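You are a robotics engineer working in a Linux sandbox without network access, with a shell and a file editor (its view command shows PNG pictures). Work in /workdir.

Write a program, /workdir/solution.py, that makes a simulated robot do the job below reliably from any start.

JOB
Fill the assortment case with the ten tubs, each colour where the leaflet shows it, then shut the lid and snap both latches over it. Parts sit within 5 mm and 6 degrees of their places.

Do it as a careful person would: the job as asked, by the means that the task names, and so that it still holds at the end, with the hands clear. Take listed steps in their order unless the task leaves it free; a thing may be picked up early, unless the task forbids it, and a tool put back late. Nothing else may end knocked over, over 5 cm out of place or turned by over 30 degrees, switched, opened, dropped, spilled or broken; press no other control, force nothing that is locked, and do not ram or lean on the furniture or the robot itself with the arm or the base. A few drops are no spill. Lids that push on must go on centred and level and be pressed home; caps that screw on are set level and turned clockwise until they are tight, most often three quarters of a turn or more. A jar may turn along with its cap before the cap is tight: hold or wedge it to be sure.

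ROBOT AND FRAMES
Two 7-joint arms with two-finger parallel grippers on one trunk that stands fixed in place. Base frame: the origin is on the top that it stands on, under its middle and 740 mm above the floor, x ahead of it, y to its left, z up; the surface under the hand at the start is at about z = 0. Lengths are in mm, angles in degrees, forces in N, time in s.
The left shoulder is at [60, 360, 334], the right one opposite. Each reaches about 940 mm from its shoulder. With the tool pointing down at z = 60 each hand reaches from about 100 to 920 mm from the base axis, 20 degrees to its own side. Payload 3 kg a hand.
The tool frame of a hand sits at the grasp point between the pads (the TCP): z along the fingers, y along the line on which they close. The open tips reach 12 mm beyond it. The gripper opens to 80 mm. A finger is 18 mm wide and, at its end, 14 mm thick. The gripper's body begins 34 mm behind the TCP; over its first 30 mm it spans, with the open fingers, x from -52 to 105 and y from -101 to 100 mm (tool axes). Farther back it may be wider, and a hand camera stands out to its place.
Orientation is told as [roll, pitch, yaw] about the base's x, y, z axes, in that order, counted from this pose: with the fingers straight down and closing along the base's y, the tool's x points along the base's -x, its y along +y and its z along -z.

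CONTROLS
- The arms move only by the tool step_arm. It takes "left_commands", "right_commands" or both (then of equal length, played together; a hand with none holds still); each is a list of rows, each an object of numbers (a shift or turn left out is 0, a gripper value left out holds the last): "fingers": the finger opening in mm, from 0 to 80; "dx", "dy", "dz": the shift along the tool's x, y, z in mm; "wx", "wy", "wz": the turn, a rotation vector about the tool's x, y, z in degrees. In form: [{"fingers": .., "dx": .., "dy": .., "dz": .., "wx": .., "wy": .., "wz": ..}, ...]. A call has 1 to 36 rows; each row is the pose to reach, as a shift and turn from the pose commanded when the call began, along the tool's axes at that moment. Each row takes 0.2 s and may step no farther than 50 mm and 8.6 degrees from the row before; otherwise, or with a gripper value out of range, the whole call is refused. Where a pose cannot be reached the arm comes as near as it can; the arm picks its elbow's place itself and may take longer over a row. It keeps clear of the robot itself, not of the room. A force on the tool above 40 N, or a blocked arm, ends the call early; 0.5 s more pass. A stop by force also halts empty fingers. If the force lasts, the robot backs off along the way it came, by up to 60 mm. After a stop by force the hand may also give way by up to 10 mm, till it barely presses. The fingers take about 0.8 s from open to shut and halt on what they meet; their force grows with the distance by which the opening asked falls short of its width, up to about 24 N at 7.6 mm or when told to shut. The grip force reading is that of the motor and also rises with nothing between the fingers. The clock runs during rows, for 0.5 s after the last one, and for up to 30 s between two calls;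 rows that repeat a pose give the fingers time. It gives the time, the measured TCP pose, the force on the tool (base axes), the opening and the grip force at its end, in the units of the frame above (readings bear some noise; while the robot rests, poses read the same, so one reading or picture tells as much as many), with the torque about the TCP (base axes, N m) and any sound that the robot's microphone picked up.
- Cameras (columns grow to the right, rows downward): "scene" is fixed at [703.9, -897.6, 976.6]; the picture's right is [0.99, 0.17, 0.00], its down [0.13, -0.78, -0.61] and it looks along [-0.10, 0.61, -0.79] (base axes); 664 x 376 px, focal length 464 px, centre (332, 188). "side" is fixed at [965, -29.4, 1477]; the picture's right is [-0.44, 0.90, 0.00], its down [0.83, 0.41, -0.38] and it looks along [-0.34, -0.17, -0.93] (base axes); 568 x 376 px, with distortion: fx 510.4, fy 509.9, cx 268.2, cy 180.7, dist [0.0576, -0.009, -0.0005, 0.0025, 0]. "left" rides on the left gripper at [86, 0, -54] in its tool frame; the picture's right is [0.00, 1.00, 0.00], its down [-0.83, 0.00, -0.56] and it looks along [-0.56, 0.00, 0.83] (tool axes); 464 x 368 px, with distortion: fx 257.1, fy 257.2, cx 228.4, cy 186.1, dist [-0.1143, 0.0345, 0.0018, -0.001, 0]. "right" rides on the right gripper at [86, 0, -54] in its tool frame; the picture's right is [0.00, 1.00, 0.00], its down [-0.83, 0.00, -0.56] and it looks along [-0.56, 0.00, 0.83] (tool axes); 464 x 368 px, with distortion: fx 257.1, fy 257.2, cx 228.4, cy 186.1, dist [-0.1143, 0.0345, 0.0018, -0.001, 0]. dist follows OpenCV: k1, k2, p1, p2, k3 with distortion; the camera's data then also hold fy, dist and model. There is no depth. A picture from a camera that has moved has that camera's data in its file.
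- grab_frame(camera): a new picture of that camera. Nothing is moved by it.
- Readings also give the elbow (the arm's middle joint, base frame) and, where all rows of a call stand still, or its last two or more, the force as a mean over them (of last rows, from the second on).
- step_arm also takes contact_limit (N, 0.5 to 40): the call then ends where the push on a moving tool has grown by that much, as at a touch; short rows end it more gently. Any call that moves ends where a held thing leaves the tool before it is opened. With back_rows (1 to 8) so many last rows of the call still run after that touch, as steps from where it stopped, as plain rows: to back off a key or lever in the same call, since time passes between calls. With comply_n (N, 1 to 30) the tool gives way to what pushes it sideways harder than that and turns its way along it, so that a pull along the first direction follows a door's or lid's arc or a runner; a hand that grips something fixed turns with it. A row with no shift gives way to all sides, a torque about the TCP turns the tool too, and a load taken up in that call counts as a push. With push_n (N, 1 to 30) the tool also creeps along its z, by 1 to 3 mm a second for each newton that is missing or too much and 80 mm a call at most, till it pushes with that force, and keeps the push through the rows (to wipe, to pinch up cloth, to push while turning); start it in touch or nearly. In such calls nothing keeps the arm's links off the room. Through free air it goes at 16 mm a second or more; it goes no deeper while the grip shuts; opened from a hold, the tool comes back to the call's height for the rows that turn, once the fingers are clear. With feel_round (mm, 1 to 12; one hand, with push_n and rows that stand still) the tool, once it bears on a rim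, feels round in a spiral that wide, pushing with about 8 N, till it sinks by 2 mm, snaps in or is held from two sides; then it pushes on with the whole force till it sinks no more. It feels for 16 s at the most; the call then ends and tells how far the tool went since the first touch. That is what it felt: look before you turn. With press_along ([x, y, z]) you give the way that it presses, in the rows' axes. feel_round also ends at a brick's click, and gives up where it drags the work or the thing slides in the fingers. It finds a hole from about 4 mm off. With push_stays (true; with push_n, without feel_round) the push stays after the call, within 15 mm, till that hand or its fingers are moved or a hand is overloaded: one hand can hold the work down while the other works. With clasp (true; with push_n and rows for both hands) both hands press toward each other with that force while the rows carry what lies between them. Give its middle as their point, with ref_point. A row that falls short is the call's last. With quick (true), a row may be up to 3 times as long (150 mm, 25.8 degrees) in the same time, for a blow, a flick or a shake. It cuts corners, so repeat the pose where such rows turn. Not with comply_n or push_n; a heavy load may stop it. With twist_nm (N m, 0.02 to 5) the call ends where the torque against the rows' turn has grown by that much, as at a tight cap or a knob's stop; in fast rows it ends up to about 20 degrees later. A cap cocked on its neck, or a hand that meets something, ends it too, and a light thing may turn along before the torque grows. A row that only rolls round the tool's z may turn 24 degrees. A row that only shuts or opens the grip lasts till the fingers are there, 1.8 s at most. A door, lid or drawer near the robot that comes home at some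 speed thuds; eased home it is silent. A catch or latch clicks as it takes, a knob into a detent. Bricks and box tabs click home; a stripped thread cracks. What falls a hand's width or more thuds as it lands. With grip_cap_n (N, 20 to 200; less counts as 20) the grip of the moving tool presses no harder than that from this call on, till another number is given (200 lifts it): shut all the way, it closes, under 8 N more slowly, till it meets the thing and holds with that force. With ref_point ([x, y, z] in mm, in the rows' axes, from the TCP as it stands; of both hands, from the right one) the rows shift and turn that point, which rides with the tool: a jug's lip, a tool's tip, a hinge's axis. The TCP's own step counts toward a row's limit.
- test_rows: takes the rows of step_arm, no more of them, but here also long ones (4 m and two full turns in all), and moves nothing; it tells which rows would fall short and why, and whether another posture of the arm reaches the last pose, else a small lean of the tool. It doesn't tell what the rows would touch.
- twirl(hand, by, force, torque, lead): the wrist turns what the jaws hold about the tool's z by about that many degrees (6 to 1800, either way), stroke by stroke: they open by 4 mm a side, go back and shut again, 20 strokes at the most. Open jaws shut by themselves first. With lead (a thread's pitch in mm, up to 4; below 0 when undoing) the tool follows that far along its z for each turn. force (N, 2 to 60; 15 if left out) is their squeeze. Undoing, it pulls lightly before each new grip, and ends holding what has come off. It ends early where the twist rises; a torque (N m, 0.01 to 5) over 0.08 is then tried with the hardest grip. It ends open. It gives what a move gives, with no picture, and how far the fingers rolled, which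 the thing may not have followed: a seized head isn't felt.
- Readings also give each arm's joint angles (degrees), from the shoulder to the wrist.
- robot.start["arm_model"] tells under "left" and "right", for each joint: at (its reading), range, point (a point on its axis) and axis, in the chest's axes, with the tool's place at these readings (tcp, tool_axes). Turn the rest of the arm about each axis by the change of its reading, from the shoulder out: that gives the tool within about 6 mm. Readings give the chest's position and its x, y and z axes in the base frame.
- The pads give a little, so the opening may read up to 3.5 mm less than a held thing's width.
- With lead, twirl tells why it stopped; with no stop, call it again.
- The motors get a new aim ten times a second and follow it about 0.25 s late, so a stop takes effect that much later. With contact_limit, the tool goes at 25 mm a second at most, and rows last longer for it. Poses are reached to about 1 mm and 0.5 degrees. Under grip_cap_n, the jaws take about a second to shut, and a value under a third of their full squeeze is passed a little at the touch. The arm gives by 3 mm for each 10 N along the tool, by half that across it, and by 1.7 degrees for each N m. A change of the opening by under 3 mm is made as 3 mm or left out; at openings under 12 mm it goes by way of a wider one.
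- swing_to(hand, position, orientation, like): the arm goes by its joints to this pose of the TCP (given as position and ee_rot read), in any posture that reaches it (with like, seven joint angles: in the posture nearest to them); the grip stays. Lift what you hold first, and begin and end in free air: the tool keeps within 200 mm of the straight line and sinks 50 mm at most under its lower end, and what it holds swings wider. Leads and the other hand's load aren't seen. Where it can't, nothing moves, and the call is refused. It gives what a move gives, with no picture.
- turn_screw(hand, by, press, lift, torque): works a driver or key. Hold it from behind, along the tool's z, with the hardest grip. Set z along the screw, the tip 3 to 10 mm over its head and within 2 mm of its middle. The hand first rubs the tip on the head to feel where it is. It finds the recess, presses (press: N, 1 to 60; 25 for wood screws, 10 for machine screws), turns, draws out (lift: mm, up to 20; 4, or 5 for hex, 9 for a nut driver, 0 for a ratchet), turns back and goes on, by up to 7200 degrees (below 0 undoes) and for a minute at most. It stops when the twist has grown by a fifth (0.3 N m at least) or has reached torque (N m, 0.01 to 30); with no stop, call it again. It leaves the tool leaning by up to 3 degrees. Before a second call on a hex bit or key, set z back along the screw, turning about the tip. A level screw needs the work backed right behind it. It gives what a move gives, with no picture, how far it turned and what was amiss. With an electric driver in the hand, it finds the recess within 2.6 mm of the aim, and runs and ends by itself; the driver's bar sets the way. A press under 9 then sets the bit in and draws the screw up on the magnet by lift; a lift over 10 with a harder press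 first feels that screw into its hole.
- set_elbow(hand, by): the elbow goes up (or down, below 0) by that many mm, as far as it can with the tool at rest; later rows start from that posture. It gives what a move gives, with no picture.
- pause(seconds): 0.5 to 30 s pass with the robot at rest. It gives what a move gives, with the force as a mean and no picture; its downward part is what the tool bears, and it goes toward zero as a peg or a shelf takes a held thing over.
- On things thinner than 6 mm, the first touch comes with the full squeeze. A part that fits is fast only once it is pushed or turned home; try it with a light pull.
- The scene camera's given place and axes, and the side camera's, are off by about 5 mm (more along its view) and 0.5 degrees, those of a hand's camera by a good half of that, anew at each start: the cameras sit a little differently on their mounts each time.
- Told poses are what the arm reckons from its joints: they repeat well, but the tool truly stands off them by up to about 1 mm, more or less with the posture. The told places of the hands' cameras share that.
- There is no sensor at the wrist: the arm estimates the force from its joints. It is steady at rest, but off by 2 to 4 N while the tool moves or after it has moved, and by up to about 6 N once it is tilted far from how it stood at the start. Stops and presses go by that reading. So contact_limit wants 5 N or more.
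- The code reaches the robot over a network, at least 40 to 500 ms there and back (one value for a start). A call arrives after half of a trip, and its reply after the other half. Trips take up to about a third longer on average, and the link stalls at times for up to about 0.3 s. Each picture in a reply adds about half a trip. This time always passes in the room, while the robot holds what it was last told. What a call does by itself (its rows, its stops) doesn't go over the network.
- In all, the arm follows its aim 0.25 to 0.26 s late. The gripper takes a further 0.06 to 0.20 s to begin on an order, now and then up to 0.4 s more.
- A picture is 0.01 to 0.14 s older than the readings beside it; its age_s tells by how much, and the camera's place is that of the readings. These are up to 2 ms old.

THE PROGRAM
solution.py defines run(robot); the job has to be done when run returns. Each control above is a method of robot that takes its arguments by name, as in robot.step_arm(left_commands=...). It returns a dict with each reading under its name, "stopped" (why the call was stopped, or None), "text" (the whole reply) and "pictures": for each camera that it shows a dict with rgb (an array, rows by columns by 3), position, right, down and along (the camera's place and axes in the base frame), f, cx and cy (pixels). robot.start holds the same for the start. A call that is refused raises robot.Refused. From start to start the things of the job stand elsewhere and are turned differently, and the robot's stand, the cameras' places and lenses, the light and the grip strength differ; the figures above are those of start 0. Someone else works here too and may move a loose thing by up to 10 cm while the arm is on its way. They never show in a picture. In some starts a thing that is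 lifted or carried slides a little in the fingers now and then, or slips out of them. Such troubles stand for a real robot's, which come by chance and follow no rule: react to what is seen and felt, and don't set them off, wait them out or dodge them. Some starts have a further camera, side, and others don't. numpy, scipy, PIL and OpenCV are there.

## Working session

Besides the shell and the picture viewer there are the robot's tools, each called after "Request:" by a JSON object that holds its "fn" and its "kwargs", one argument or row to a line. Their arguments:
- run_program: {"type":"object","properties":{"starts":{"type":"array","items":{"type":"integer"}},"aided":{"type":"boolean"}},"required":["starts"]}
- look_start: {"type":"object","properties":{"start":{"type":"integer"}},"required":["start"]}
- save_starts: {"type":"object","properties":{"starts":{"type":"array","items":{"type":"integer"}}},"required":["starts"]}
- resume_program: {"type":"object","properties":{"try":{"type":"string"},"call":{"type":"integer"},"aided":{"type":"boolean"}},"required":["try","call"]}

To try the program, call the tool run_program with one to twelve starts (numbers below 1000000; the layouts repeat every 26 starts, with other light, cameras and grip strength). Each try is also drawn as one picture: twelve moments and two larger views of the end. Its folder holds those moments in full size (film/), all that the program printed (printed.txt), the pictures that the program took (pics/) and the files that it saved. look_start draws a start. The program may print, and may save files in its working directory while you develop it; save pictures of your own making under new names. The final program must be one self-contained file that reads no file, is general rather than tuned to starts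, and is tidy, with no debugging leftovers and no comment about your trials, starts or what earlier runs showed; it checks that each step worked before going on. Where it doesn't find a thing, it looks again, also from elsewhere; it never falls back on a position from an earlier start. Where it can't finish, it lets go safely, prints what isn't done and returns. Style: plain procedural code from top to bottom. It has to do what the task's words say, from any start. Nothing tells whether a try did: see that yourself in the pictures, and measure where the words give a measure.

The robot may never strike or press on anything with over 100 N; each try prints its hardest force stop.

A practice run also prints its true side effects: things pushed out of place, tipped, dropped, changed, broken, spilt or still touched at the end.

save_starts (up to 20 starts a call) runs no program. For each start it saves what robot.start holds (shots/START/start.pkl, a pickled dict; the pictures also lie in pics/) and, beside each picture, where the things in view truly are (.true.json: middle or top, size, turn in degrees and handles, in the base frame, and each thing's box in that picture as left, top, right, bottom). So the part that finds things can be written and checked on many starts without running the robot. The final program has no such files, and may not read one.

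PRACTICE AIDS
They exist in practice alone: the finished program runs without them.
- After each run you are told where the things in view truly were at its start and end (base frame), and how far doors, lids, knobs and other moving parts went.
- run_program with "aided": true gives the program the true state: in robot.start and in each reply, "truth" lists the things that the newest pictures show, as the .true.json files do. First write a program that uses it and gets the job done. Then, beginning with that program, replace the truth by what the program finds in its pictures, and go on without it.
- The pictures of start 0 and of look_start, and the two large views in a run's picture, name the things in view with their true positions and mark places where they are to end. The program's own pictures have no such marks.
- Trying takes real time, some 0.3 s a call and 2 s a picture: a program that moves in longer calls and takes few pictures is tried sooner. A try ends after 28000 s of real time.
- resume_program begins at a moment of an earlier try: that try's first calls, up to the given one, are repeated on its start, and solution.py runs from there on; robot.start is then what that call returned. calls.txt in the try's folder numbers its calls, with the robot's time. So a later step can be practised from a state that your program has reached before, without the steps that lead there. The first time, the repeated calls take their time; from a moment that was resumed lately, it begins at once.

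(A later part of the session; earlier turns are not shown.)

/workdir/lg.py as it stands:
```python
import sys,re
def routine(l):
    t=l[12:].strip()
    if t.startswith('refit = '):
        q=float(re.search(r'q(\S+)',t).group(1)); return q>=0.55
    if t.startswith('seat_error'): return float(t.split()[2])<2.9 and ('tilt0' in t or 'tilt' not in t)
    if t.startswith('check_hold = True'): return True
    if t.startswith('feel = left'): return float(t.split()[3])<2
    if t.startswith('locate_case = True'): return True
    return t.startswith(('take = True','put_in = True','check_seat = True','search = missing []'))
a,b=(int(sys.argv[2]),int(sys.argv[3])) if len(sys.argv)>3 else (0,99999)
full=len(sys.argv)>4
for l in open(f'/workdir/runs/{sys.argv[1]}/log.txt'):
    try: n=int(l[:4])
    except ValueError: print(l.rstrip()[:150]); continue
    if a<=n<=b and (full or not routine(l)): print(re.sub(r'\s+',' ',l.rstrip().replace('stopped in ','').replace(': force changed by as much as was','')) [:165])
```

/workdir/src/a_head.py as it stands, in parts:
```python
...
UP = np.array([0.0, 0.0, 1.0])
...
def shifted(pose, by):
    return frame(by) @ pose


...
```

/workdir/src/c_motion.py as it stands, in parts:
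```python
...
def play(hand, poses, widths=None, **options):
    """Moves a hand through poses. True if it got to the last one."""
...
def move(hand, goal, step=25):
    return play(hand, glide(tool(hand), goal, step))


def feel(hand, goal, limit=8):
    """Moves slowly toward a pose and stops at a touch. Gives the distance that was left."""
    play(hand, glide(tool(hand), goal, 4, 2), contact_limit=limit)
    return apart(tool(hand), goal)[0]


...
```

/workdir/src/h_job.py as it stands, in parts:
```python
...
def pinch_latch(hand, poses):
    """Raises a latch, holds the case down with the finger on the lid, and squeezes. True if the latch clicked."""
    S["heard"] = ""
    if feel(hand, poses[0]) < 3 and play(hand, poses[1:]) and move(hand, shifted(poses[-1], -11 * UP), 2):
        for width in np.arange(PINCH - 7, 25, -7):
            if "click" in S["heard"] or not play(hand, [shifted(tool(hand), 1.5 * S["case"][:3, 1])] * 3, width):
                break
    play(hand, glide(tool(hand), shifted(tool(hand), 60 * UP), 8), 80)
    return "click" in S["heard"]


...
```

Request:
{"fn": "run_program", "kwargs": {
  "starts": [48,49,50,51,52,53,54,55,56,57,58,60],
  "aided": true
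}}

```text
start 48: the program ran to its end; ended at 1011 s after 613 calls; force stops 0; side effects: none; picture: runs/025_start48/film.png
truly, at the start (base frame, mm): assortment case middle [526.0, -166.0, 26.0], turned 90.0 degrees; red tub middle [472.0, -378.0, 34.0], turned 90.0 degrees; yellow tub middle [579.0, -598.0, 22.0], turned -84.0 degrees; yellow tub middle [568.0, 172.0, 34.0], turned 90.0 degrees; green tub middle [653.0, -458.0, 19.0], turned -14.0 degrees; white tub middle [455.0, 117.0, 34.0], turned 117.0 degrees; orange tub middle [472.0, -509.0, 34.0], turned -156.0 degrees; blue tub middle [568.0, -522.0, 34.0], turned 90.0 degrees; green tub middle [608.0, 15.0, 34.0], turned -157.0 degrees; blue tub middle [490.0, 256.0, 19.0], turned -111.0 degrees; red tub middle [568.0, 100.0, 34.0], turned 90.0 degrees; left tub board middle [520.0, -450.0, 6.0], turned 90.0 degrees; right case latch middle [601.0, -92.0, 35.0], turned to 65.0 degrees (shut 0.0, open 65.0); case lid middle [441.0, -166.0, 113.0], turned to 108.0 degrees (shut 0.0, open 108.0); right tub board middle [520.0, 100.0, 6.0], turned 90.0 degrees; left case latch middle [601.0, -242.0, 35.0], turned to 65.0 degrees (shut 0.0, open 65.0)
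truly, at the end (base frame, mm): assortment case middle [526.0, -166.0, 26.0], turned 90.0 degrees; red tub middle [551.0, -270.0, 28.0], turned 90.0 degrees; yellow tub middle [551.0, -230.0, 28.0], turned -90.0 degrees; yellow tub middle [552.0, -188.0, 28.0], turned 90.0 degrees; green tub middle [552.0, -147.0, 28.0], turned -90.0 degrees; white tub middle [552.0, -85.0, 28.0], turned 90.0 degrees; orange tub middle [495.0, -248.0, 28.0], turned -90.0 degrees; blue tub middle [496.0, -187.0, 28.0], turned 90.0 degrees; green tub middle [495.0, -146.0, 28.0], turned 89.0 degrees; blue tub middle [495.0, -104.0, 28.0], turned -90.0 degrees; red tub middle [496.0, -64.0, 28.0], turned 91.0 degrees; blue cloth middle [514.0, 532.0, 20.0], its own corners [[509.0, 412.0, 1.0], [471.0, 524.0, 3.0], [592.0, 590.0, 1.0], [570.0, 465.0, 1.0]], 29% lying open; left tub board middle [520.0, -450.0, 6.0], turned 90.0 degrees
truly, parts that move: right case latch turns from 0 (shut) to 65 (open) degrees: 65 at the start, 7.1 to 65 on the way, 7.2 at the end; case lid turns from 0 (shut) to 108 (open) degrees: 108 at the start, -0 to 108 on the way, -0 at the end; left case latch turns from 0 (shut) to 65 (open) degrees: 65 at the start, 7.1 to 65 on the way, 7.1 at the end
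Not done: 2 of the two latches didn't click.

start 49: the program ran to its end; ended at 819 s after 512 calls; force stops 0; side effects: none; picture: runs/025_start49/film.png
truly, at the start (base frame, mm): assortment case middle [502.0, -179.0, 26.0], turned 78.0 degrees; red tub middle [476.0, -384.0, 34.0], turned 85.0 degrees; yellow tub middle [565.0, -465.0, 34.0], turned 85.0 degrees; yellow tub middle [568.0, 172.0, 34.0], turned 90.0 degrees; green tub middle [552.0, -384.0, 34.0], turned 55.0 degrees; white tub middle [463.0, 200.0, 34.0], turned -85.0 degrees; orange tub middle [465.0, -500.0, 34.0], turned 85.0 degrees; blue tub middle [453.0, -592.0, 27.0], turned -134.0 degrees; green tub middle [609.0, 15.0, 34.0], turned 89.0 degrees; blue tub middle [472.0, 56.0, 34.0], turned -110.0 degrees; red tub middle [568.0, 100.0, 34.0], turned 90.0 degrees; left tub board middle [517.0, -460.0, 6.0], turned 85.0 degrees; right case latch middle [592.0, -122.0, 35.0], turned to 65.0 degrees (shut 0.0, open 65.0); case lid middle [420.0, -161.0, 113.0], turned to 108.0 degrees (shut 0.0, open 108.0); right tub board middle [520.0, 100.0, 6.0], turned 90.0 degrees; left case latch middle [559.0, -269.0, 35.0], turned to 65.0 degrees (shut 0.0, open 65.0)
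truly, at the end (base frame, mm): assortment case middle [502.0, -179.0, 26.0], turned 78.0 degrees; red tub middle [505.0, -286.0, 28.0], turned 77.0 degrees; yellow tub middle [513.0, -245.0, 28.0], turned 78.0 degrees; yellow tub middle [521.0, -203.0, 28.0], turned 77.0 degrees; green tub middle [530.0, -164.0, 28.0], turned 77.0 degrees; white tub middle [546.0, -105.0, 28.0], turned -102.0 degrees; orange tub middle [455.0, -251.0, 28.0], turned 78.0 degrees; blue tub middle [468.0, -192.0, 28.0], turned 77.0 degrees; green tub middle [476.0, -152.0, 28.0], turned 78.0 degrees; blue tub middle [485.0, -112.0, 28.0], turned 77.0 degrees; red tub middle [494.0, -72.0, 28.0], turned 78.0 degrees; blue cloth middle [514.0, 532.0, 20.0], its own corners [[509.0, 412.0, 1.0], [471.0, 524.0, 3.0], [592.0, 590.0, 1.0], [570.0, 465.0, 1.0]], 29% lying open; left tub board middle [517.0, -460.0, 6.0], turned 85.0 degrees
truly, parts that move: right case latch turns from 0 (shut) to 65 (open) degrees: 65 at the start, 6.9 to 65 on the way, 7.2 at the end; case lid turns from 0 (shut) to 108 (open) degrees: 108 at the start, -0 to 108 on the way, -0 at the end; left case latch turns from 0 (shut) to 65 (open) degrees: 65 at the start, 7.1 to 65 on the way, 7.2 at the end
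Not done: 2 of the two latches didn't click.

start 50: the program ran to its end; ended at 800 s after 462 calls; force stops 0; side effects: none; picture: runs/025_start50/film.png
truly, at the start (base frame, mm): assortment case middle [430.0, -271.0, 26.0], turned 91.0 degrees; red tub middle [428.0, -465.0, 34.0], turned 32.0 degrees; yellow tub middle [486.0, -711.0, 22.0], turned -157.0 degrees; yellow tub middle [500.0, 97.0, 34.0], turned 48.0 degrees; green tub middle [515.0, -472.0, 34.0], turned 93.0 degrees; white tub middle [392.0, 76.0, 34.0], turned -141.0 degrees; orange tub middle [418.0, -572.0, 34.0], turned 6.0 degrees; blue tub middle [509.0, -599.0, 34.0], turned -89.0 degrees; green tub middle [569.0, -124.0, 28.0], turned 13.0 degrees; blue tub middle [415.0, -88.0, 34.0], turned -19.0 degrees; red tub middle [518.0, 0.0, 34.0], turned 90.0 degrees; case lid middle [346.0, -272.0, 113.0], turned to 108.0 degrees (shut 0.0, open 108.0); left tub board middle [470.0, -546.0, 6.0], turned 93.0 degrees; left case latch middle [506.0, -345.0, 35.0], turned to 65.0 degrees (shut 0.0, open 65.0); right case latch middle [505.0, -195.0, 35.0], turned to 65.0 degrees (shut 0.0, open 65.0); right tub board middle [470.0, 0.0, 6.0], turned 90.0 degrees
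truly, at the end (base frame, mm): assortment case middle [430.0, -271.0, 26.0], turned 90.0 degrees; red tub middle [456.0, -374.0, 28.0], turned 90.0 degrees; yellow tub middle [456.0, -333.0, 28.0], turned -91.0 degrees; yellow tub middle [456.0, -292.0, 28.0], turned 90.0 degrees; green tub middle [400.0, -249.0, 28.0], turned 91.0 degrees; white tub middle [455.0, -190.0, 28.0], turned -89.0 degrees; orange tub middle [400.0, -353.0, 28.0], turned -88.0 degrees; blue tub middle [399.0, -292.0, 28.0], turned -89.0 degrees; green tub middle [455.0, -252.0, 28.0], turned -90.0 degrees; blue tub middle [399.0, -209.0, 28.0], turned -89.0 degrees; red tub middle [399.0, -169.0, 28.0], turned 90.0 degrees; left tub board middle [470.0, -546.0, 6.0], turned 93.0 degrees; blue cloth middle [465.0, 432.0, 20.0], its own corners [[459.0, 312.0, 1.0], [421.0, 424.0, 3.0], [542.0, 490.0, 1.0], [520.0, 365.0, 1.0]], 29% lying open
truly, parts that move: case lid turns from 0 (shut) to 108 (open) degrees: 108 at the start, -0 to 108 on the way, -0 at the end; left case latch turns from 0 (shut) to 65 (open) degrees: 65 at the start, 7.1 to 65 on the way, 7.2 at the end; right case latch turns from 0 (shut) to 65 (open) degrees: 65 at the start, 6.7 to 65 on the way, 7.1 at the end
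Not done: 2 of the two latches didn't click.

start 51: the program ran to its end; ended at 775 s after 455 calls; force stops 0; side effects: none; picture: runs/025_start51/film.png
truly, at the start (base frame, mm): assortment case middle [484.0, -177.0, 26.0], turned 86.0 degrees; red tub middle [494.0, -379.0, 34.0], turned 89.0 degrees; yellow tub middle [509.0, -609.0, 22.0], turned 74.0 degrees; yellow tub middle [554.0, 168.0, 34.0], turned 85.0 degrees; green tub middle [617.0, -307.0, 22.0], turned -14.0 degrees; white tub middle [454.0, 220.0, 32.0], turned 53.0 degrees; orange tub middle [492.0, -496.0, 34.0], turned 89.0 degrees; blue tub middle [567.0, -435.0, 34.0], turned 157.0 degrees; green tub middle [567.0, 19.0, 34.0], turned -140.0 degrees; blue tub middle [465.0, 53.0, 34.0], turned -102.0 degrees; red tub middle [548.0, 96.0, 34.0], turned 85.0 degrees; case lid middle [400.0, -171.0, 113.0], turned to 108.0 degrees (shut 0.0, open 108.0); right case latch middle [564.0, -108.0, 35.0], turned to 65.0 degrees (shut 0.0, open 65.0); right tub board middle [500.0, 100.0, 6.0], turned 85.0 degrees; left tub board middle [541.0, -452.0, 6.0], turned 89.0 degrees; left case latch middle [553.0, -257.0, 35.0], turned to 65.0 degrees (shut 0.0, open 65.0)
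truly, at the end (base frame, mm): assortment case middle [484.0, -177.0, 26.0], turned 86.0 degrees; red tub middle [502.0, -280.0, 28.0], turned 86.0 degrees; yellow tub middle [505.0, -240.0, 28.0], turned 86.0 degrees; yellow tub middle [508.0, -198.0, 28.0], turned 86.0 degrees; green tub middle [510.0, -158.0, 28.0], turned 86.0 degrees; white tub middle [516.0, -97.0, 28.0], turned 86.0 degrees; orange tub middle [447.0, -256.0, 28.0], turned 86.0 degrees; blue tub middle [452.0, -195.0, 28.0], turned -94.0 degrees; green tub middle [454.0, -154.0, 28.0], turned -95.0 degrees; blue tub middle [458.0, -113.0, 28.0], turned -94.0 degrees; red tub middle [461.0, -71.0, 28.0], turned 86.0 degrees; blue cloth middle [514.0, 532.0, 20.0], its own corners [[509.0, 412.0, 1.0], [471.0, 524.0, 3.0], [592.0, 590.0, 1.0], [570.0, 465.0, 1.0]], 29% lying open; left tub board middle [541.0, -452.0, 6.0], turned 89.0 degrees
truly, parts that move: case lid turns from 0 (shut) to 108 (open) degrees: 108 at the start, -0 to 108 on the way, -0 at the end; right case latch turns from 0 (shut) to 65 (open) degrees: 65 at the start, 7 to 65 on the way, 7.1 at the end; left case latch turns from 0 (shut) to 65 (open) degrees: 65 at the start, 6.9 to 65 on the way, 7.2 at the end
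Not done: 2 of the two latches didn't click.

start 52: the program ran to its end; ended at 656 s after 474 calls; force stops 0; side effects: none; picture: runs/025_start52/film.png
truly, at the start (base frame, mm): assortment case middle [470.0, -158.0, 26.0], turned 88.0 degrees; red tub middle [606.0, -300.0, 22.0], turned 103.0 degrees; yellow tub middle [551.0, -456.0, 34.0], turned 92.0 degrees; yellow tub middle [566.0, 190.0, 34.0], turned -10.0 degrees; green tub middle [503.0, -336.0, 30.0], turned -6.0 degrees; white tub middle [472.0, 145.0, 34.0], turned 90.0 degrees; orange tub middle [481.0, -551.0, 34.0], turned 87.0 degrees; blue tub middle [569.0, -546.0, 34.0], turned -89.0 degrees; green tub middle [607.0, 19.0, 34.0], turned -27.0 degrees; blue tub middle [488.0, 56.0, 34.0], turned 26.0 degrees; red tub middle [568.0, 100.0, 34.0], turned 90.0 degrees; right case latch middle [548.0, -85.0, 35.0], turned to 65.0 degrees (shut 0.0, open 65.0); right tub board middle [520.0, 100.0, 6.0], turned 90.0 degrees; case lid middle [386.0, -156.0, 113.0], turned to 108.0 degrees (shut 0.0, open 108.0); left case latch middle [543.0, -235.0, 35.0], turned to 65.0 degrees (shut 0.0, open 65.0); left tub board middle [503.0, -458.0, 6.0], turned 92.0 degrees
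truly, at the end (base frame, mm): assortment case middle [471.0, -158.0, 26.0], turned 88.0 degrees; red tub middle [606.0, -300.0, 22.0], turned 103.0 degrees; yellow tub middle [551.0, -456.0, 34.0], turned 92.0 degrees; yellow tub middle [494.0, -179.0, 28.0], turned -92.0 degrees; green tub middle [503.0, -336.0, 30.0], turned -6.0 degrees; white tub middle [498.0, -77.0, 28.0], turned 89.0 degrees; orange tub middle [481.0, -551.0, 34.0], turned 87.0 degrees; blue tub middle [438.0, -177.0, 28.0], turned -92.0 degrees; green tub middle [496.0, -139.0, 28.0], turned -92.0 degrees; blue tub middle [488.0, 56.0, 34.0], turned 26.0 degrees; red tub middle [443.0, -55.0, 28.0], turned 89.0 degrees; case lid middle [386.0, -155.0, 113.0], turned to 108.0 degrees (shut 0.0, open 108.0); left case latch middle [543.0, -235.0, 35.0], turned to 65.0 degrees (shut 0.0, open 65.0); blue cloth middle [514.0, 532.0, 20.0], its own corners [[509.0, 412.0, 1.0], [471.0, 524.0, 3.0], [592.0, 590.0, 1.0], [570.0, 465.0, 1.0]], 29% lying open; right case latch middle [548.0, -85.0, 35.0], turned to 65.0 degrees (shut 0.0, open 65.0); left tub board middle [503.0, -458.0, 6.0], turned 92.0 degrees
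truly, parts that move: right case latch turns from 0 (shut) to 65 (open) degrees: 65 at the start, 65 to 65 on the way, 65 at the end; case lid turns from 0 (shut) to 108 (open) degrees: 108 at the start, 108 to 108 on the way, 108 at the end; left case latch turns from 0 (shut) to 65 (open) degrees: 65 at the start, 65 to 65 on the way, 65 at the end
    return _nx.concatenate(arrs, 0, dtype=dtype, casting=casting)
           ~~~~~~~~~~~~~~~^^^^^^^^^^^^^^^^^^^^^^^^^^^^^^^^^^^^^^^
ValueError: need at least one array to concatenate

start 53: the program ran to its end; ended at 742 s after 459 calls; force stops 0; side effects: none; picture: runs/025_start53/film.png
truly, at the start (base frame, mm): assortment case middle [474.0, -220.0, 26.0], turned 78.0 degrees; red tub middle [471.0, -432.0, 34.0], turned 87.0 degrees; yellow tub middle [563.0, -508.0, 34.0], turned 87.0 degrees; yellow tub middle [481.0, 63.0, 34.0], turned 43.0 degrees; green tub middle [594.0, -417.0, 34.0], turned -1.0 degrees; white tub middle [445.0, 144.0, 34.0], turned 6.0 degrees; orange tub middle [495.0, -606.0, 34.0], turned -143.0 degrees; blue tub middle [577.0, -606.0, 34.0], turned 179.0 degrees; green tub middle [549.0, -33.0, 34.0], turned -54.0 degrees; blue tub middle [472.0, -22.0, 34.0], turned 90.0 degrees; red tub middle [568.0, 50.0, 34.0], turned 90.0 degrees; left tub board middle [515.0, -506.0, 6.0], turned 87.0 degrees; left case latch middle [532.0, -308.0, 35.0], turned to 65.0 degrees (shut 0.0, open 65.0); right case latch middle [563.0, -161.0, 35.0], turned to 65.0 degrees (shut 0.0, open 65.0); case lid middle [391.0, -202.0, 113.0], turned to 108.0 degrees (shut 0.0, open 108.0); right tub board middle [520.0, 50.0, 6.0], turned 90.0 degrees
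truly, at the end (base frame, mm): assortment case middle [474.0, -220.0, 26.0], turned 78.0 degrees; red tub middle [477.0, -327.0, 28.0], turned 78.0 degrees; yellow tub middle [486.0, -287.0, 28.0], turned 78.0 degrees; yellow tub middle [495.0, -247.0, 28.0], turned 78.0 degrees; green tub middle [502.0, -207.0, 28.0], turned 78.0 degrees; white tub middle [516.0, -146.0, 28.0], turned 77.0 degrees; orange tub middle [426.0, -295.0, 28.0], turned -102.0 degrees; blue tub middle [440.0, -235.0, 28.0], turned -102.0 degrees; green tub middle [448.0, -195.0, 28.0], turned -101.0 degrees; blue tub middle [457.0, -154.0, 28.0], turned 78.0 degrees; red tub middle [464.0, -115.0, 28.0], turned 78.0 degrees; blue cloth middle [514.0, 482.0, 20.0], its own corners [[509.0, 362.0, 1.0], [471.0, 474.0, 3.0], [592.0, 540.0, 1.0], [570.0, 415.0, 1.0]], 29% lying open; left tub board middle [515.0, -506.0, 6.0], turned 87.0 degrees
truly, parts that move: left case latch turns from 0 (shut) to 65 (open) degrees: 65 at the start, 7.1 to 65 on the way, 7.1 at the end; right case latch turns from 0 (shut) to 65 (open) degrees: 65 at the start, 6.9 to 65 on the way, 7.1 at the end; case lid turns from 0 (shut) to 108 (open) degrees: 108 at the start, -0 to 108 on the way, -0 at the end
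Not done: 2 of the two latches didn't click.

start 54: the program ran to its end; ended at 960 s after 593 calls; force stops 0; side effects: none; picture: runs/025_start54/film.png
truly, at the start (base frame, mm): assortment case middle [469.0, -214.0, 26.0], turned -175.0 degrees; red tub middle [463.0, -439.0, 34.0], turned 17.0 degrees; yellow tub middle [583.0, -488.0, 34.0], turned -130.0 degrees; yellow tub middle [568.0, 122.0, 34.0], turned 90.0 degrees; green tub middle [575.0, -405.0, 34.0], turned -157.0 degrees; white tub middle [481.0, 116.0, 34.0], turned -61.0 degrees; orange tub middle [453.0, -635.0, 28.0], turned -169.0 degrees; blue tub middle [470.0, -538.0, 34.0], turned -34.0 degrees; green tub middle [568.0, -22.0, 34.0], turned 90.0 degrees; blue tub middle [478.0, 15.0, 34.0], turned 27.0 degrees; red tub middle [568.0, 50.0, 34.0], turned 90.0 degrees; case lid middle [476.0, -298.0, 113.0], turned to 108.0 degrees (shut 0.0, open 108.0); left case latch middle [537.0, -133.0, 35.0], turned to 65.0 degrees (shut 0.0, open 65.0); right case latch middle [388.0, -146.0, 35.0], turned to 65.0 degrees (shut 0.0, open 65.0); right tub board middle [520.0, 50.0, 6.0], turned 90.0 degrees; left tub board middle [520.0, -500.0, 6.0], turned 90.0 degrees
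truly, at the end (base frame, mm): assortment case middle [469.0, -214.0, 26.0], turned -175.0 degrees; red tub middle [369.0, -254.0, 28.0], turned -175.0 degrees; yellow tub middle [486.0, -188.0, 28.0], turned -175.0 degrees; yellow tub middle [527.0, -184.0, 28.0], turned 5.0 degrees; green tub middle [450.0, -247.0, 28.0], turned 5.0 degrees; white tub middle [385.0, -197.0, 28.0], turned -175.0 degrees; orange tub middle [554.0, -238.0, 28.0], turned -175.0 degrees; blue tub middle [410.0, -251.0, 28.0], turned 5.0 degrees; green tub middle [446.0, -191.0, 28.0], turned 5.0 degrees; blue tub middle [492.0, -243.0, 28.0], turned 5.0 degrees; red tub middle [569.0, -180.0, 28.0], turned 6.0 degrees; blue cloth middle [514.0, 482.0, 20.0], its own corners [[509.0, 362.0, 1.0], [471.0, 474.0, 3.0], [592.0, 540.0, 1.0], [570.0, 415.0, 1.0]], 29% lying open; left tub board middle [520.0, -500.0, 6.0], turned 90.0 degrees
truly, parts that move: case lid turns from 0 (shut) to 108 (open) degrees: 108 at the start, -0 to 108 on the way, -0 at the end; left case latch turns from 0 (shut) to 65 (open) degrees: 65 at the start, 6.7 to 65 on the way, 7.1 at the end; right case latch turns from 0 (shut) to 65 (open) degrees: 65 at the start, 7.1 to 65 on the way, 7.1 at the end
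Not done: 2 of the two latches didn't click.

start 55: the program ran to its end; ended at 1029 s after 542 calls; force stops 0; side effects: none; picture: runs/025_start55/film.png
truly, at the start (base frame, mm): assortment case middle [520.0, -212.0, 26.0], turned -36.0 degrees; red tub middle [624.0, -420.0, 30.0], turned -83.0 degrees; yellow tub middle [472.0, -641.0, 22.0], turned -116.0 degrees; yellow tub middle [567.0, 150.0, 34.0], turned -75.0 degrees; green tub middle [539.0, -386.0, 34.0], turned -16.0 degrees; white tub middle [465.0, 152.0, 34.0], turned -91.0 degrees; orange tub middle [473.0, -478.0, 34.0], turned -111.0 degrees; blue tub middle [560.0, -661.0, 22.0], turned -175.0 degrees; green tub middle [568.0, -22.0, 34.0], turned 90.0 degrees; blue tub middle [472.0, -22.0, 34.0], turned 90.0 degrees; red tub middle [568.0, 50.0, 34.0], turned 90.0 degrees; case lid middle [570.0, -143.0, 113.0], turned to 108.0 degrees (shut 0.0, open 108.0); right tub board middle [520.0, 50.0, 6.0], turned 90.0 degrees; left tub board middle [516.0, -489.0, 6.0], turned 88.0 degrees; left case latch middle [416.0, -229.0, 35.0], turned to 65.0 degrees (shut 0.0, open 65.0); right case latch middle [537.0, -316.0, 35.0], turned to 65.0 degrees (shut 0.0, open 65.0)
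truly, at the end (base frame, mm): assortment case middle [520.0, -212.0, 26.0], turned -36.0 degrees; red tub middle [622.0, -247.0, 28.0], turned -36.0 degrees; yellow tub middle [490.0, -221.0, 28.0], turned -36.0 degrees; yellow tub middle [456.0, -197.0, 28.0], turned -36.0 degrees; green tub middle [523.0, -245.0, 28.0], turned -35.0 degrees; white tub middle [573.0, -281.0, 28.0], turned -35.0 degrees; orange tub middle [472.0, -140.0, 28.0], turned -36.0 degrees; blue tub middle [591.0, -223.0, 28.0], turned 144.0 degrees; green tub middle [556.0, -200.0, 28.0], turned -36.0 degrees; blue tub middle [522.0, -175.0, 28.0], turned -36.0 degrees; red tub middle [422.0, -171.0, 28.0], turned 144.0 degrees; blue cloth middle [514.0, 482.0, 20.0], its own corners [[509.0, 362.0, 1.0], [471.0, 474.0, 3.0], [592.0, 540.0, 1.0], [570.0, 415.0, 1.0]], 29% lying open; left tub board middle [516.0, -489.0, 6.0], turned 88.0 degrees
truly, parts that move: case lid turns from 0 (shut) to 108 (open) degrees: 108 at the start, -0 to 108 on the way, -0 at the end; left case latch turns from 0 (shut) to 65 (open) degrees: 65 at the start, 7 to 65 on the way, 7.2 at the end; right case latch turns from 0 (shut) to 65 (open) degrees: 65 at the start, 7.1 to 65 on the way, 7.1 at the end
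Not done: 2 of the two latches didn't click.

start 56: the program ran to its end; ended at 865 s after 527 calls; force stops 0; side effects: none; picture: runs/025_start56/film.png
truly, at the start (base frame, mm): assortment case middle [487.0, -168.0, 26.0], turned 97.0 degrees; red tub middle [651.0, -455.0, 19.0], turned -10.0 degrees; yellow tub middle [561.0, -613.0, 22.0], turned 24.0 degrees; yellow tub middle [543.0, 184.0, 34.0], turned 100.0 degrees; green tub middle [569.0, -362.0, 34.0], turned 50.0 degrees; white tub middle [469.0, 166.0, 34.0], turned -79.0 degrees; orange tub middle [461.0, -590.0, 27.0], turned -170.0 degrees; blue tub middle [453.0, -488.0, 34.0], turned -98.0 degrees; green tub middle [566.0, 42.0, 34.0], turned 100.0 degrees; blue tub middle [484.0, 55.0, 34.0], turned -71.0 degrees; red tub middle [554.0, 113.0, 34.0], turned 100.0 degrees; right case latch middle [552.0, -84.0, 35.0], turned to 65.0 degrees (shut 0.0, open 65.0); case lid middle [404.0, -179.0, 113.0], turned to 108.0 degrees (shut 0.0, open 108.0); left tub board middle [520.0, -450.0, 6.0], turned 90.0 degrees; left case latch middle [572.0, -233.0, 35.0], turned to 65.0 degrees (shut 0.0, open 65.0); right tub board middle [507.0, 105.0, 6.0], turned 100.0 degrees
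truly, at the end (base frame, mm): assortment case middle [487.0, -168.0, 26.0], turned 97.0 degrees; red tub middle [524.0, -268.0, 28.0], turned 98.0 degrees; yellow tub middle [521.0, -226.0, 28.0], turned 97.0 degrees; yellow tub middle [516.0, -186.0, 28.0], turned 98.0 degrees; green tub middle [455.0, -151.0, 28.0], turned 98.0 degrees; white tub middle [502.0, -84.0, 28.0], turned -83.0 degrees; orange tub middle [467.0, -253.0, 28.0], turned -83.0 degrees; blue tub middle [461.0, -193.0, 28.0], turned -84.0 degrees; green tub middle [511.0, -146.0, 28.0], turned 97.0 degrees; blue tub middle [449.0, -111.0, 28.0], turned -83.0 degrees; red tub middle [444.0, -70.0, 28.0], turned 98.0 degrees; blue cloth middle [515.0, 532.0, 20.0], its own corners [[509.0, 412.0, 1.0], [471.0, 524.0, 3.0], [592.0, 590.0, 1.0], [571.0, 465.0, 1.0]], 29% lying open; left tub board middle [520.0, -450.0, 6.0], turned 90.0 degrees
truly, parts that move: right case latch turns from 0 (shut) to 65 (open) degrees: 65 at the start, 7.1 to 65 on the way, 7.2 at the end; case lid turns from 0 (shut) to 108 (open) degrees: 108 at the start, -0 to 108 on the way, -0 at the end; left case latch turns from 0 (shut) to 65 (open) degrees: 65 at the start, 7.2 to 65 on the way, 7.2 at the end
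Not done: 2 of the two latches didn't click.

start 57: the program ran to its end; ended at 817 s after 488 calls; force stops 0; side effects: none; picture: runs/025_start57/film.png
truly, at the start (base frame, mm): assortment case middle [495.0, -153.0, 26.0], turned -174.0 degrees; red tub middle [484.0, -342.0, 34.0], turned 131.0 degrees; yellow tub middle [587.0, -438.0, 34.0], turned 88.0 degrees; yellow tub middle [501.0, 200.0, 34.0], turned 106.0 degrees; green tub middle [582.0, -304.0, 22.0], turned -120.0 degrees; white tub middle [468.0, 110.0, 34.0], turned 86.0 degrees; orange tub middle [490.0, -479.0, 34.0], turned 88.0 degrees; blue tub middle [551.0, -607.0, 22.0], turned -94.0 degrees; green tub middle [568.0, 28.0, 34.0], turned 90.0 degrees; blue tub middle [472.0, 28.0, 34.0], turned 90.0 degrees; red tub middle [568.0, 100.0, 34.0], turned 90.0 degrees; right tub board middle [520.0, 100.0, 6.0], turned 90.0 degrees; left case latch middle [561.0, -70.0, 35.0], turned to 65.0 degrees (shut 0.0, open 65.0); left tub board middle [539.0, -436.0, 6.0], turned 88.0 degrees; case lid middle [504.0, -237.0, 113.0], turned to 108.0 degrees (shut 0.0, open 108.0); right case latch middle [412.0, -87.0, 35.0], turned to 65.0 degrees (shut 0.0, open 65.0)
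truly, at the end (base frame, mm): assortment case middle [495.0, -153.0, 26.0], turned -174.0 degrees; red tub middle [396.0, -195.0, 28.0], turned 6.0 degrees; yellow tub middle [553.0, -121.0, 28.0], turned -174.0 degrees; yellow tub middle [512.0, -125.0, 28.0], turned -174.0 degrees; green tub middle [477.0, -184.0, 28.0], turned 6.0 degrees; white tub middle [411.0, -137.0, 28.0], turned 6.0 degrees; orange tub middle [579.0, -176.0, 28.0], turned 6.0 degrees; blue tub middle [519.0, -181.0, 28.0], turned -174.0 degrees; green tub middle [472.0, -130.0, 28.0], turned 6.0 degrees; blue tub middle [436.0, -190.0, 28.0], turned -175.0 degrees; red tub middle [594.0, -118.0, 28.0], turned 5.0 degrees; blue cloth middle [515.0, 532.0, 20.0], its own corners [[509.0, 412.0, 1.0], [471.0, 524.0, 3.0], [592.0, 590.0, 1.0], [571.0, 465.0, 1.0]], 29% lying open; left tub board middle [540.0, -438.0, 6.0], turned 87.0 degrees
truly, parts that move: left case latch turns from 0 (shut) to 65 (open) degrees: 65 at the start, 6.8 to 65 on the way, 7.2 at the end; case lid turns from 0 (shut) to 108 (open) degrees: 108 at the start, -0 to 108 on the way, -0 at the end; right case latch turns from 0 (shut) to 65 (open) degrees: 65 at the start, 6.8 to 65 on the way, 7.1 at the end
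Not done: 2 of the two latches didn't click.

start 58: the program ran to its end; ended at 857 s after 470 calls; force stops 0; side effects: none; picture: runs/025_start58/film.png
truly, at the start (base frame, mm): assortment case middle [490.0, -175.0, 26.0], turned 90.0 degrees; red tub middle [483.0, -352.0, 34.0], turned -134.0 degrees; yellow tub middle [456.0, -586.0, 22.0], turned 56.0 degrees; yellow tub middle [564.0, 221.0, 30.0], turned 5.0 degrees; green tub middle [611.0, -327.0, 30.0], turned 18.0 degrees; white tub middle [482.0, 104.0, 34.0], turned -168.0 degrees; orange tub middle [452.0, -465.0, 34.0], turned -27.0 degrees; blue tub middle [567.0, -483.0, 34.0], turned -71.0 degrees; green tub middle [559.0, 4.0, 34.0], turned 20.0 degrees; blue tub middle [472.0, 28.0, 34.0], turned 90.0 degrees; red tub middle [568.0, 100.0, 34.0], turned 90.0 degrees; right case latch middle [565.0, -100.0, 35.0], turned to 65.0 degrees (shut 0.0, open 65.0); case lid middle [406.0, -175.0, 113.0], turned to 108.0 degrees (shut 0.0, open 108.0); left case latch middle [565.0, -250.0, 35.0], turned to 65.0 degrees (shut 0.0, open 65.0); left tub board middle [520.0, -450.0, 6.0], turned 90.0 degrees; right tub board middle [520.0, 100.0, 6.0], turned 90.0 degrees
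truly, at the end (base frame, mm): assortment case middle [490.0, -175.0, 26.0], turned 90.0 degrees; red tub middle [514.0, -278.0, 28.0], turned -89.0 degrees; yellow tub middle [515.0, -237.0, 28.0], turned 89.0 degrees; yellow tub middle [514.0, -195.0, 28.0], turned 90.0 degrees; green tub middle [516.0, -155.0, 28.0], turned 90.0 degrees; white tub middle [516.0, -93.0, 28.0], turned -90.0 degrees; orange tub middle [459.0, -257.0, 28.0], turned -90.0 degrees; blue tub middle [459.0, -195.0, 28.0], turned -90.0 degrees; green tub middle [461.0, -153.0, 28.0], turned 90.0 degrees; blue tub middle [458.0, -113.0, 28.0], turned 90.0 degrees; red tub middle [459.0, -73.0, 28.0], turned 91.0 degrees; blue cloth middle [514.0, 532.0, 20.0], its own corners [[509.0, 412.0, 1.0], [471.0, 524.0, 3.0], [592.0, 590.0, 1.0], [570.0, 465.0, 1.0]], 29% lying open; left tub board middle [520.0, -450.0, 6.0], turned 90.0 degrees
truly, parts that move: right case latch turns from 0 (shut) to 65 (open) degrees: 65 at the start, 6.8 to 65 on the way, 7.1 at the end; case lid turns from 0 (shut) to 108 (open) degrees: 108 at the start, -0 to 108 on the way, -0 at the end; left case latch turns from 0 (shut) to 65 (open) degrees: 65 at the start, 7 to 65 on the way, 7.1 at the end
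Not done: 2 of the two latches didn't click.

start 60: the program ran to its end; ended at 1077 s after 582 calls; force stops 0; side effects: none; picture: runs/025_start60/film.png
truly, at the start (base frame, mm): assortment case middle [519.0, -202.0, 26.0], turned 157.0 degrees; red tub middle [471.0, -410.0, 34.0], turned 135.0 degrees; yellow tub middle [523.0, -649.0, 22.0], turned -55.0 degrees; yellow tub middle [563.0, 133.0, 34.0], turned 53.0 degrees; green tub middle [596.0, -340.0, 19.0], turned -67.0 degrees; white tub middle [456.0, 130.0, 34.0], turned 45.0 degrees; orange tub middle [451.0, -532.0, 34.0], turned 126.0 degrees; blue tub middle [585.0, -492.0, 34.0], turned -6.0 degrees; green tub middle [555.0, -22.0, 34.0], turned 81.0 degrees; blue tub middle [488.0, 20.0, 34.0], turned 85.0 degrees; red tub middle [566.0, 49.0, 34.0], turned 81.0 degrees; right case latch middle [479.0, -103.0, 35.0], turned to 65.0 degrees (shut 0.0, open 65.0); right tub board middle [519.0, 57.0, 6.0], turned 81.0 degrees; case lid middle [487.0, -279.0, 113.0], turned to 108.0 degrees (shut 0.0, open 108.0); left tub board middle [520.0, -500.0, 6.0], turned 90.0 degrees; left case latch middle [618.0, -161.0, 35.0], turned to 65.0 degrees (shut 0.0, open 65.0)
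truly, at the end (base frame, mm): assortment case middle [520.0, -202.0, 26.0], turned 157.0 degrees; red tub middle [413.0, -190.0, 28.0], turned -22.0 degrees; yellow tub middle [586.0, -202.0, 28.0], turned -22.0 degrees; yellow tub middle [548.0, -186.0, 28.0], turned -23.0 degrees; green tub middle [487.0, -222.0, 28.0], turned 158.0 degrees; white tub middle [454.0, -146.0, 28.0], turned 157.0 degrees; orange tub middle [583.0, -262.0, 28.0], turned 158.0 degrees; blue tub middle [526.0, -238.0, 28.0], turned -22.0 degrees; green tub middle [511.0, -170.0, 28.0], turned 157.0 degrees; blue tub middle [450.0, -205.0, 28.0], turned 157.0 degrees; red tub middle [623.0, -219.0, 28.0], turned 159.0 degrees; blue cloth middle [514.0, 482.0, 20.0], its own corners [[509.0, 362.0, 1.0], [471.0, 474.0, 3.0], [592.0, 540.0, 1.0], [570.0, 415.0, 1.0]], 29% lying open; left tub board middle [520.0, -500.0, 6.0], turned 90.0 degrees
truly, parts that move: right case latch turns from 0 (shut) to 65 (open) degrees: 65 at the start, 7.2 to 65 on the way, 7.2 at the end; case lid turns from 0 (shut) to 108 (open) degrees: 108 at the start, -0 to 108 on the way, -0 at the end; left case latch turns from 0 (shut) to 65 (open) degrees: 65 at the start, 7 to 65 on the way, 7.2 at the end
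Not done: 2 of the two latches didn't click.
```

```bash
cd /workdir; python3 - <<'E'
p='src/h_job.py'; s=open(p).read()
s=s.replace('''    if feel(hand, poses[0]) < 3 and play(hand, poses[1:]) and move(hand, shifted(poses[-1], -11 * UP), 2):
''','''    if feel(hand, poses[0]) < 3 and play(hand, poses[1:]):
        move(hand, shifted(poses[-1], -11 * UP), 2)
''')
open(p,'w').write(s)
E
python3 lg.py 025_start52 | uniq -f2 | cut -c1-170 | awk '!/VETO/ || ++v<6' | head -60
```

```text
 2 3s sweep (530, 0)
 52 74s survey = True case [ 467.2 -158.4] 88.4 err[-0.5 0.1] 0.4 eye [array([ 2.6, 5.7, -1.4, 0.3, -0.2, 0.1]), array([ 1.1, 0.3, -4.4, 0. , -0.1, 0.2])] missing ['
 52 74s search_near [ 355.3 -225.3 0. ]
 61 94s search_near = missing ['orange'] green [ 502.9 -336.9 30.5] tilt20 err[-0.1 -0.9 0.5] tilt20
 61 94s search_near [359.2 -85.3 0. ]
 70 108s search_near = missing ['orange'] green [ 502.9 -336.9 30.5] tilt20 err[-0.1 -0.9 0.5] tilt20
 70 108s search_near [ 527.1 -160.1 -0. ]
 79 120s search_near = missing ['orange'] green [ 502.9 -336.9 30.5] tilt20 err[-0.1 -0.9 0.5] tilt20
 79 120s sweep (530, 0)
 102 145s sweep (620, 25)
 126 172s sweep (430, -25)
 153 199s search = missing ['orange']
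 153 199s move_tub white [472.5 144.9 35.1] tilt3 err[ 0.5 -0.1 1.1] tilt0 right cost10 w55 at[ 0. 0. 17.] -> [ 82. -28.]
 182 244s locate_case = False q0.04 case [ 467.2 -158.4] 88.4 err[-0.5 0.1] 0.4
 186 249s refit = q0.50 moved[-0.9 -0.1 -0.4][-2.5 0.8 -0.3] white [472.4 145.8 34.7] tilt0 err[0.4 0.8 0.7] tilt0
 186 249s take = False w71.0
 186 249s search_near [472.5 144.9 35.1]
 197 266s search_near = missing ['orange'] white [471.1 145.3 33.8] tilt0 err[-0.9 0.3 -0.2] tilt0
 197 266s move_tub white [471.1 145.3 33.8] tilt0 err[-0.9 0.3 -0.2] tilt0 left cost10 w55 at[ 0. 0. 17.] -> [ 82. -28.]
 224 302s move_tub yellow [567.2 193.1 28.9] tilt9 err[ 1.2 3.1 -5.1] tilt0 left cost4 w40 at[ 0. 0. 17.] -> [-20.5 -28. ]
 245 330s move_tub green [607.3 19.7 32.9] tilt2 err[ 0.3 0.7 -1.1] tilt0 left cost7 w40 at[ 0. 0. 17.] -> [ 20.5 -28. ]
 266 359s move_tub red [567.5 100.9 32.8] tilt2 err[-0.5 0.9 -1.2] tilt0 left cost7 w40 at[ 0. 0. 17.] -> [102.5 28. ]
 289 389s move_tub blue [ 571.1 -547.8 33.9] tilt4 err[ 2.1 -1.8 -0.1] tilt0 right cost11 w40 at[ 0. 0. 17.] -> [-20.5 28. ]
 320 436s locate_case = False q0.00 case [ 467.4 -158.7] 88.3 err[-0.8 0.8] 0.3
 337 458s STOP row 17 (right hand): force changed by as much as
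 367 504s locate_case = False q0.00 case [ 467.4 -158.7] 88.3 err[-0.8 0.8] 0.3
 367 504s seat_error = 4.6 blue q0.80 top[-0.4 -2.6 3.8] true[0.3 0.8 0. ] z28 tilt0
 370 507s STOP row 8 (right hand): force changed by as much as
 370 510s feel = left 3.1 F[0.9 0.1 1.5]
 373 514s press_home = False
 402 554s locate_case = False q0.00 case [ 467.4 -158.7] 88.3 err[-0.8 0.8] 0.3
 405 558s STOP row 8 (right hand): force changed by as much as
 405 560s feel = left 4.6 F[ 0.4 -0.3 1.7]
 408 564s press_home = False
 437 603s locate_case = False q0.00 case [ 467.4 -158.7] 88.3 err[-0.8 0.8] 0.3
 437 603s seat_error = 5.0 blue q0.80 top[-0.1 -1.9 4.7] true[1.3 0.9 0. ] z28 tilt0
 437 603s check_seat = False
 437 603s search_near [ 468.3 -256.2 345.7]
 446 614s search_near = missing ['orange'] blue [ 439.2 -180.6 29.5] tilt8 err[ 1.2 -3.6 1.5] tilt0
 474 656s locate_case = False q0.00 case [ 467.4 -158.7] 88.3 err[-0.8 0.8] 0.3
Traceback (most recent call last):
  File "solution.py", line 1709, in run
    try: _run(Proxy(robot))
  File "solution.py", line 1604, in run
    undone = do_job()
  File "solution.py", line 1575, in do_job
    if not fill_case():
           ~~~~~~~~~^^
  File "solution.py", line 1485, in fill_case
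    adopt_fallen()
  File "solution.py", line 1467, in adopt_fallen
    check_seat(nearer_hand(tub["pose"][:3, 3]), slot, [])
    ~~~~~~~~~~^^^^^^^^^^^^^^^^^^^^^^^^^^^^^^^^^^^^^^^^^^^
  File "solution.py", line 1654, in g
    try: r = f(*a, **k)
             ~^^^^^^^^^
  File "solution.py", line 1388, in check_seat
    error, pose = seat_error(slot, pics + locate_case(hand))
                  ~~~~~~~~~~^^^^^^^^^^^^^^^^^^^^^^^^^^^^^^^^
  File "solution.py", line 1654, in g
```

```bash
cd /workdir && ls && wc src/*.py && ls runs | tail -20
```

```text
a_.py
base.py
c0.py
cam.py
data.py
e1.py
e2.py
ex1.py
ex2.py
fit0.py
fit1.py
fit2.py
k0.py
k1.py
lg.py
mk.py
mont.py
pics
rl.py
runs
sheet.py
shots
solution.py
src
src_014
start0
t1.py
t2.py
tc.py
tile.py
tl.py
tm.py
tp.py
tq.py
tr.py
tv.py
tz.py
v
x1.py
x2.py
x3.py
x4.py
zoom.py
  112   527  3955 src/a_head.py
   95   627  4695 src/b_shapes.py
  231  1319 10395 src/c_motion.py
  258  1827 14017 src/d_vision.py
  216  1460 10990 src/e_find.py
  226  1740 12153 src/f_plan.py
  128   716  5499 src/g_look.py
  341  1637 13866 src/h_job.py
  107   801  6775 src/z_dev.py
 1714 10654 82345 total
017_start46
018_start42
019_start40
020_start44
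021_start44
022_start44
023_start44
024_start44
025_start48
025_start49
025_start50
025_start51
025_start52
025_start53
025_start54
025_start55
025_start56
025_start57
025_start58
025_start60
```

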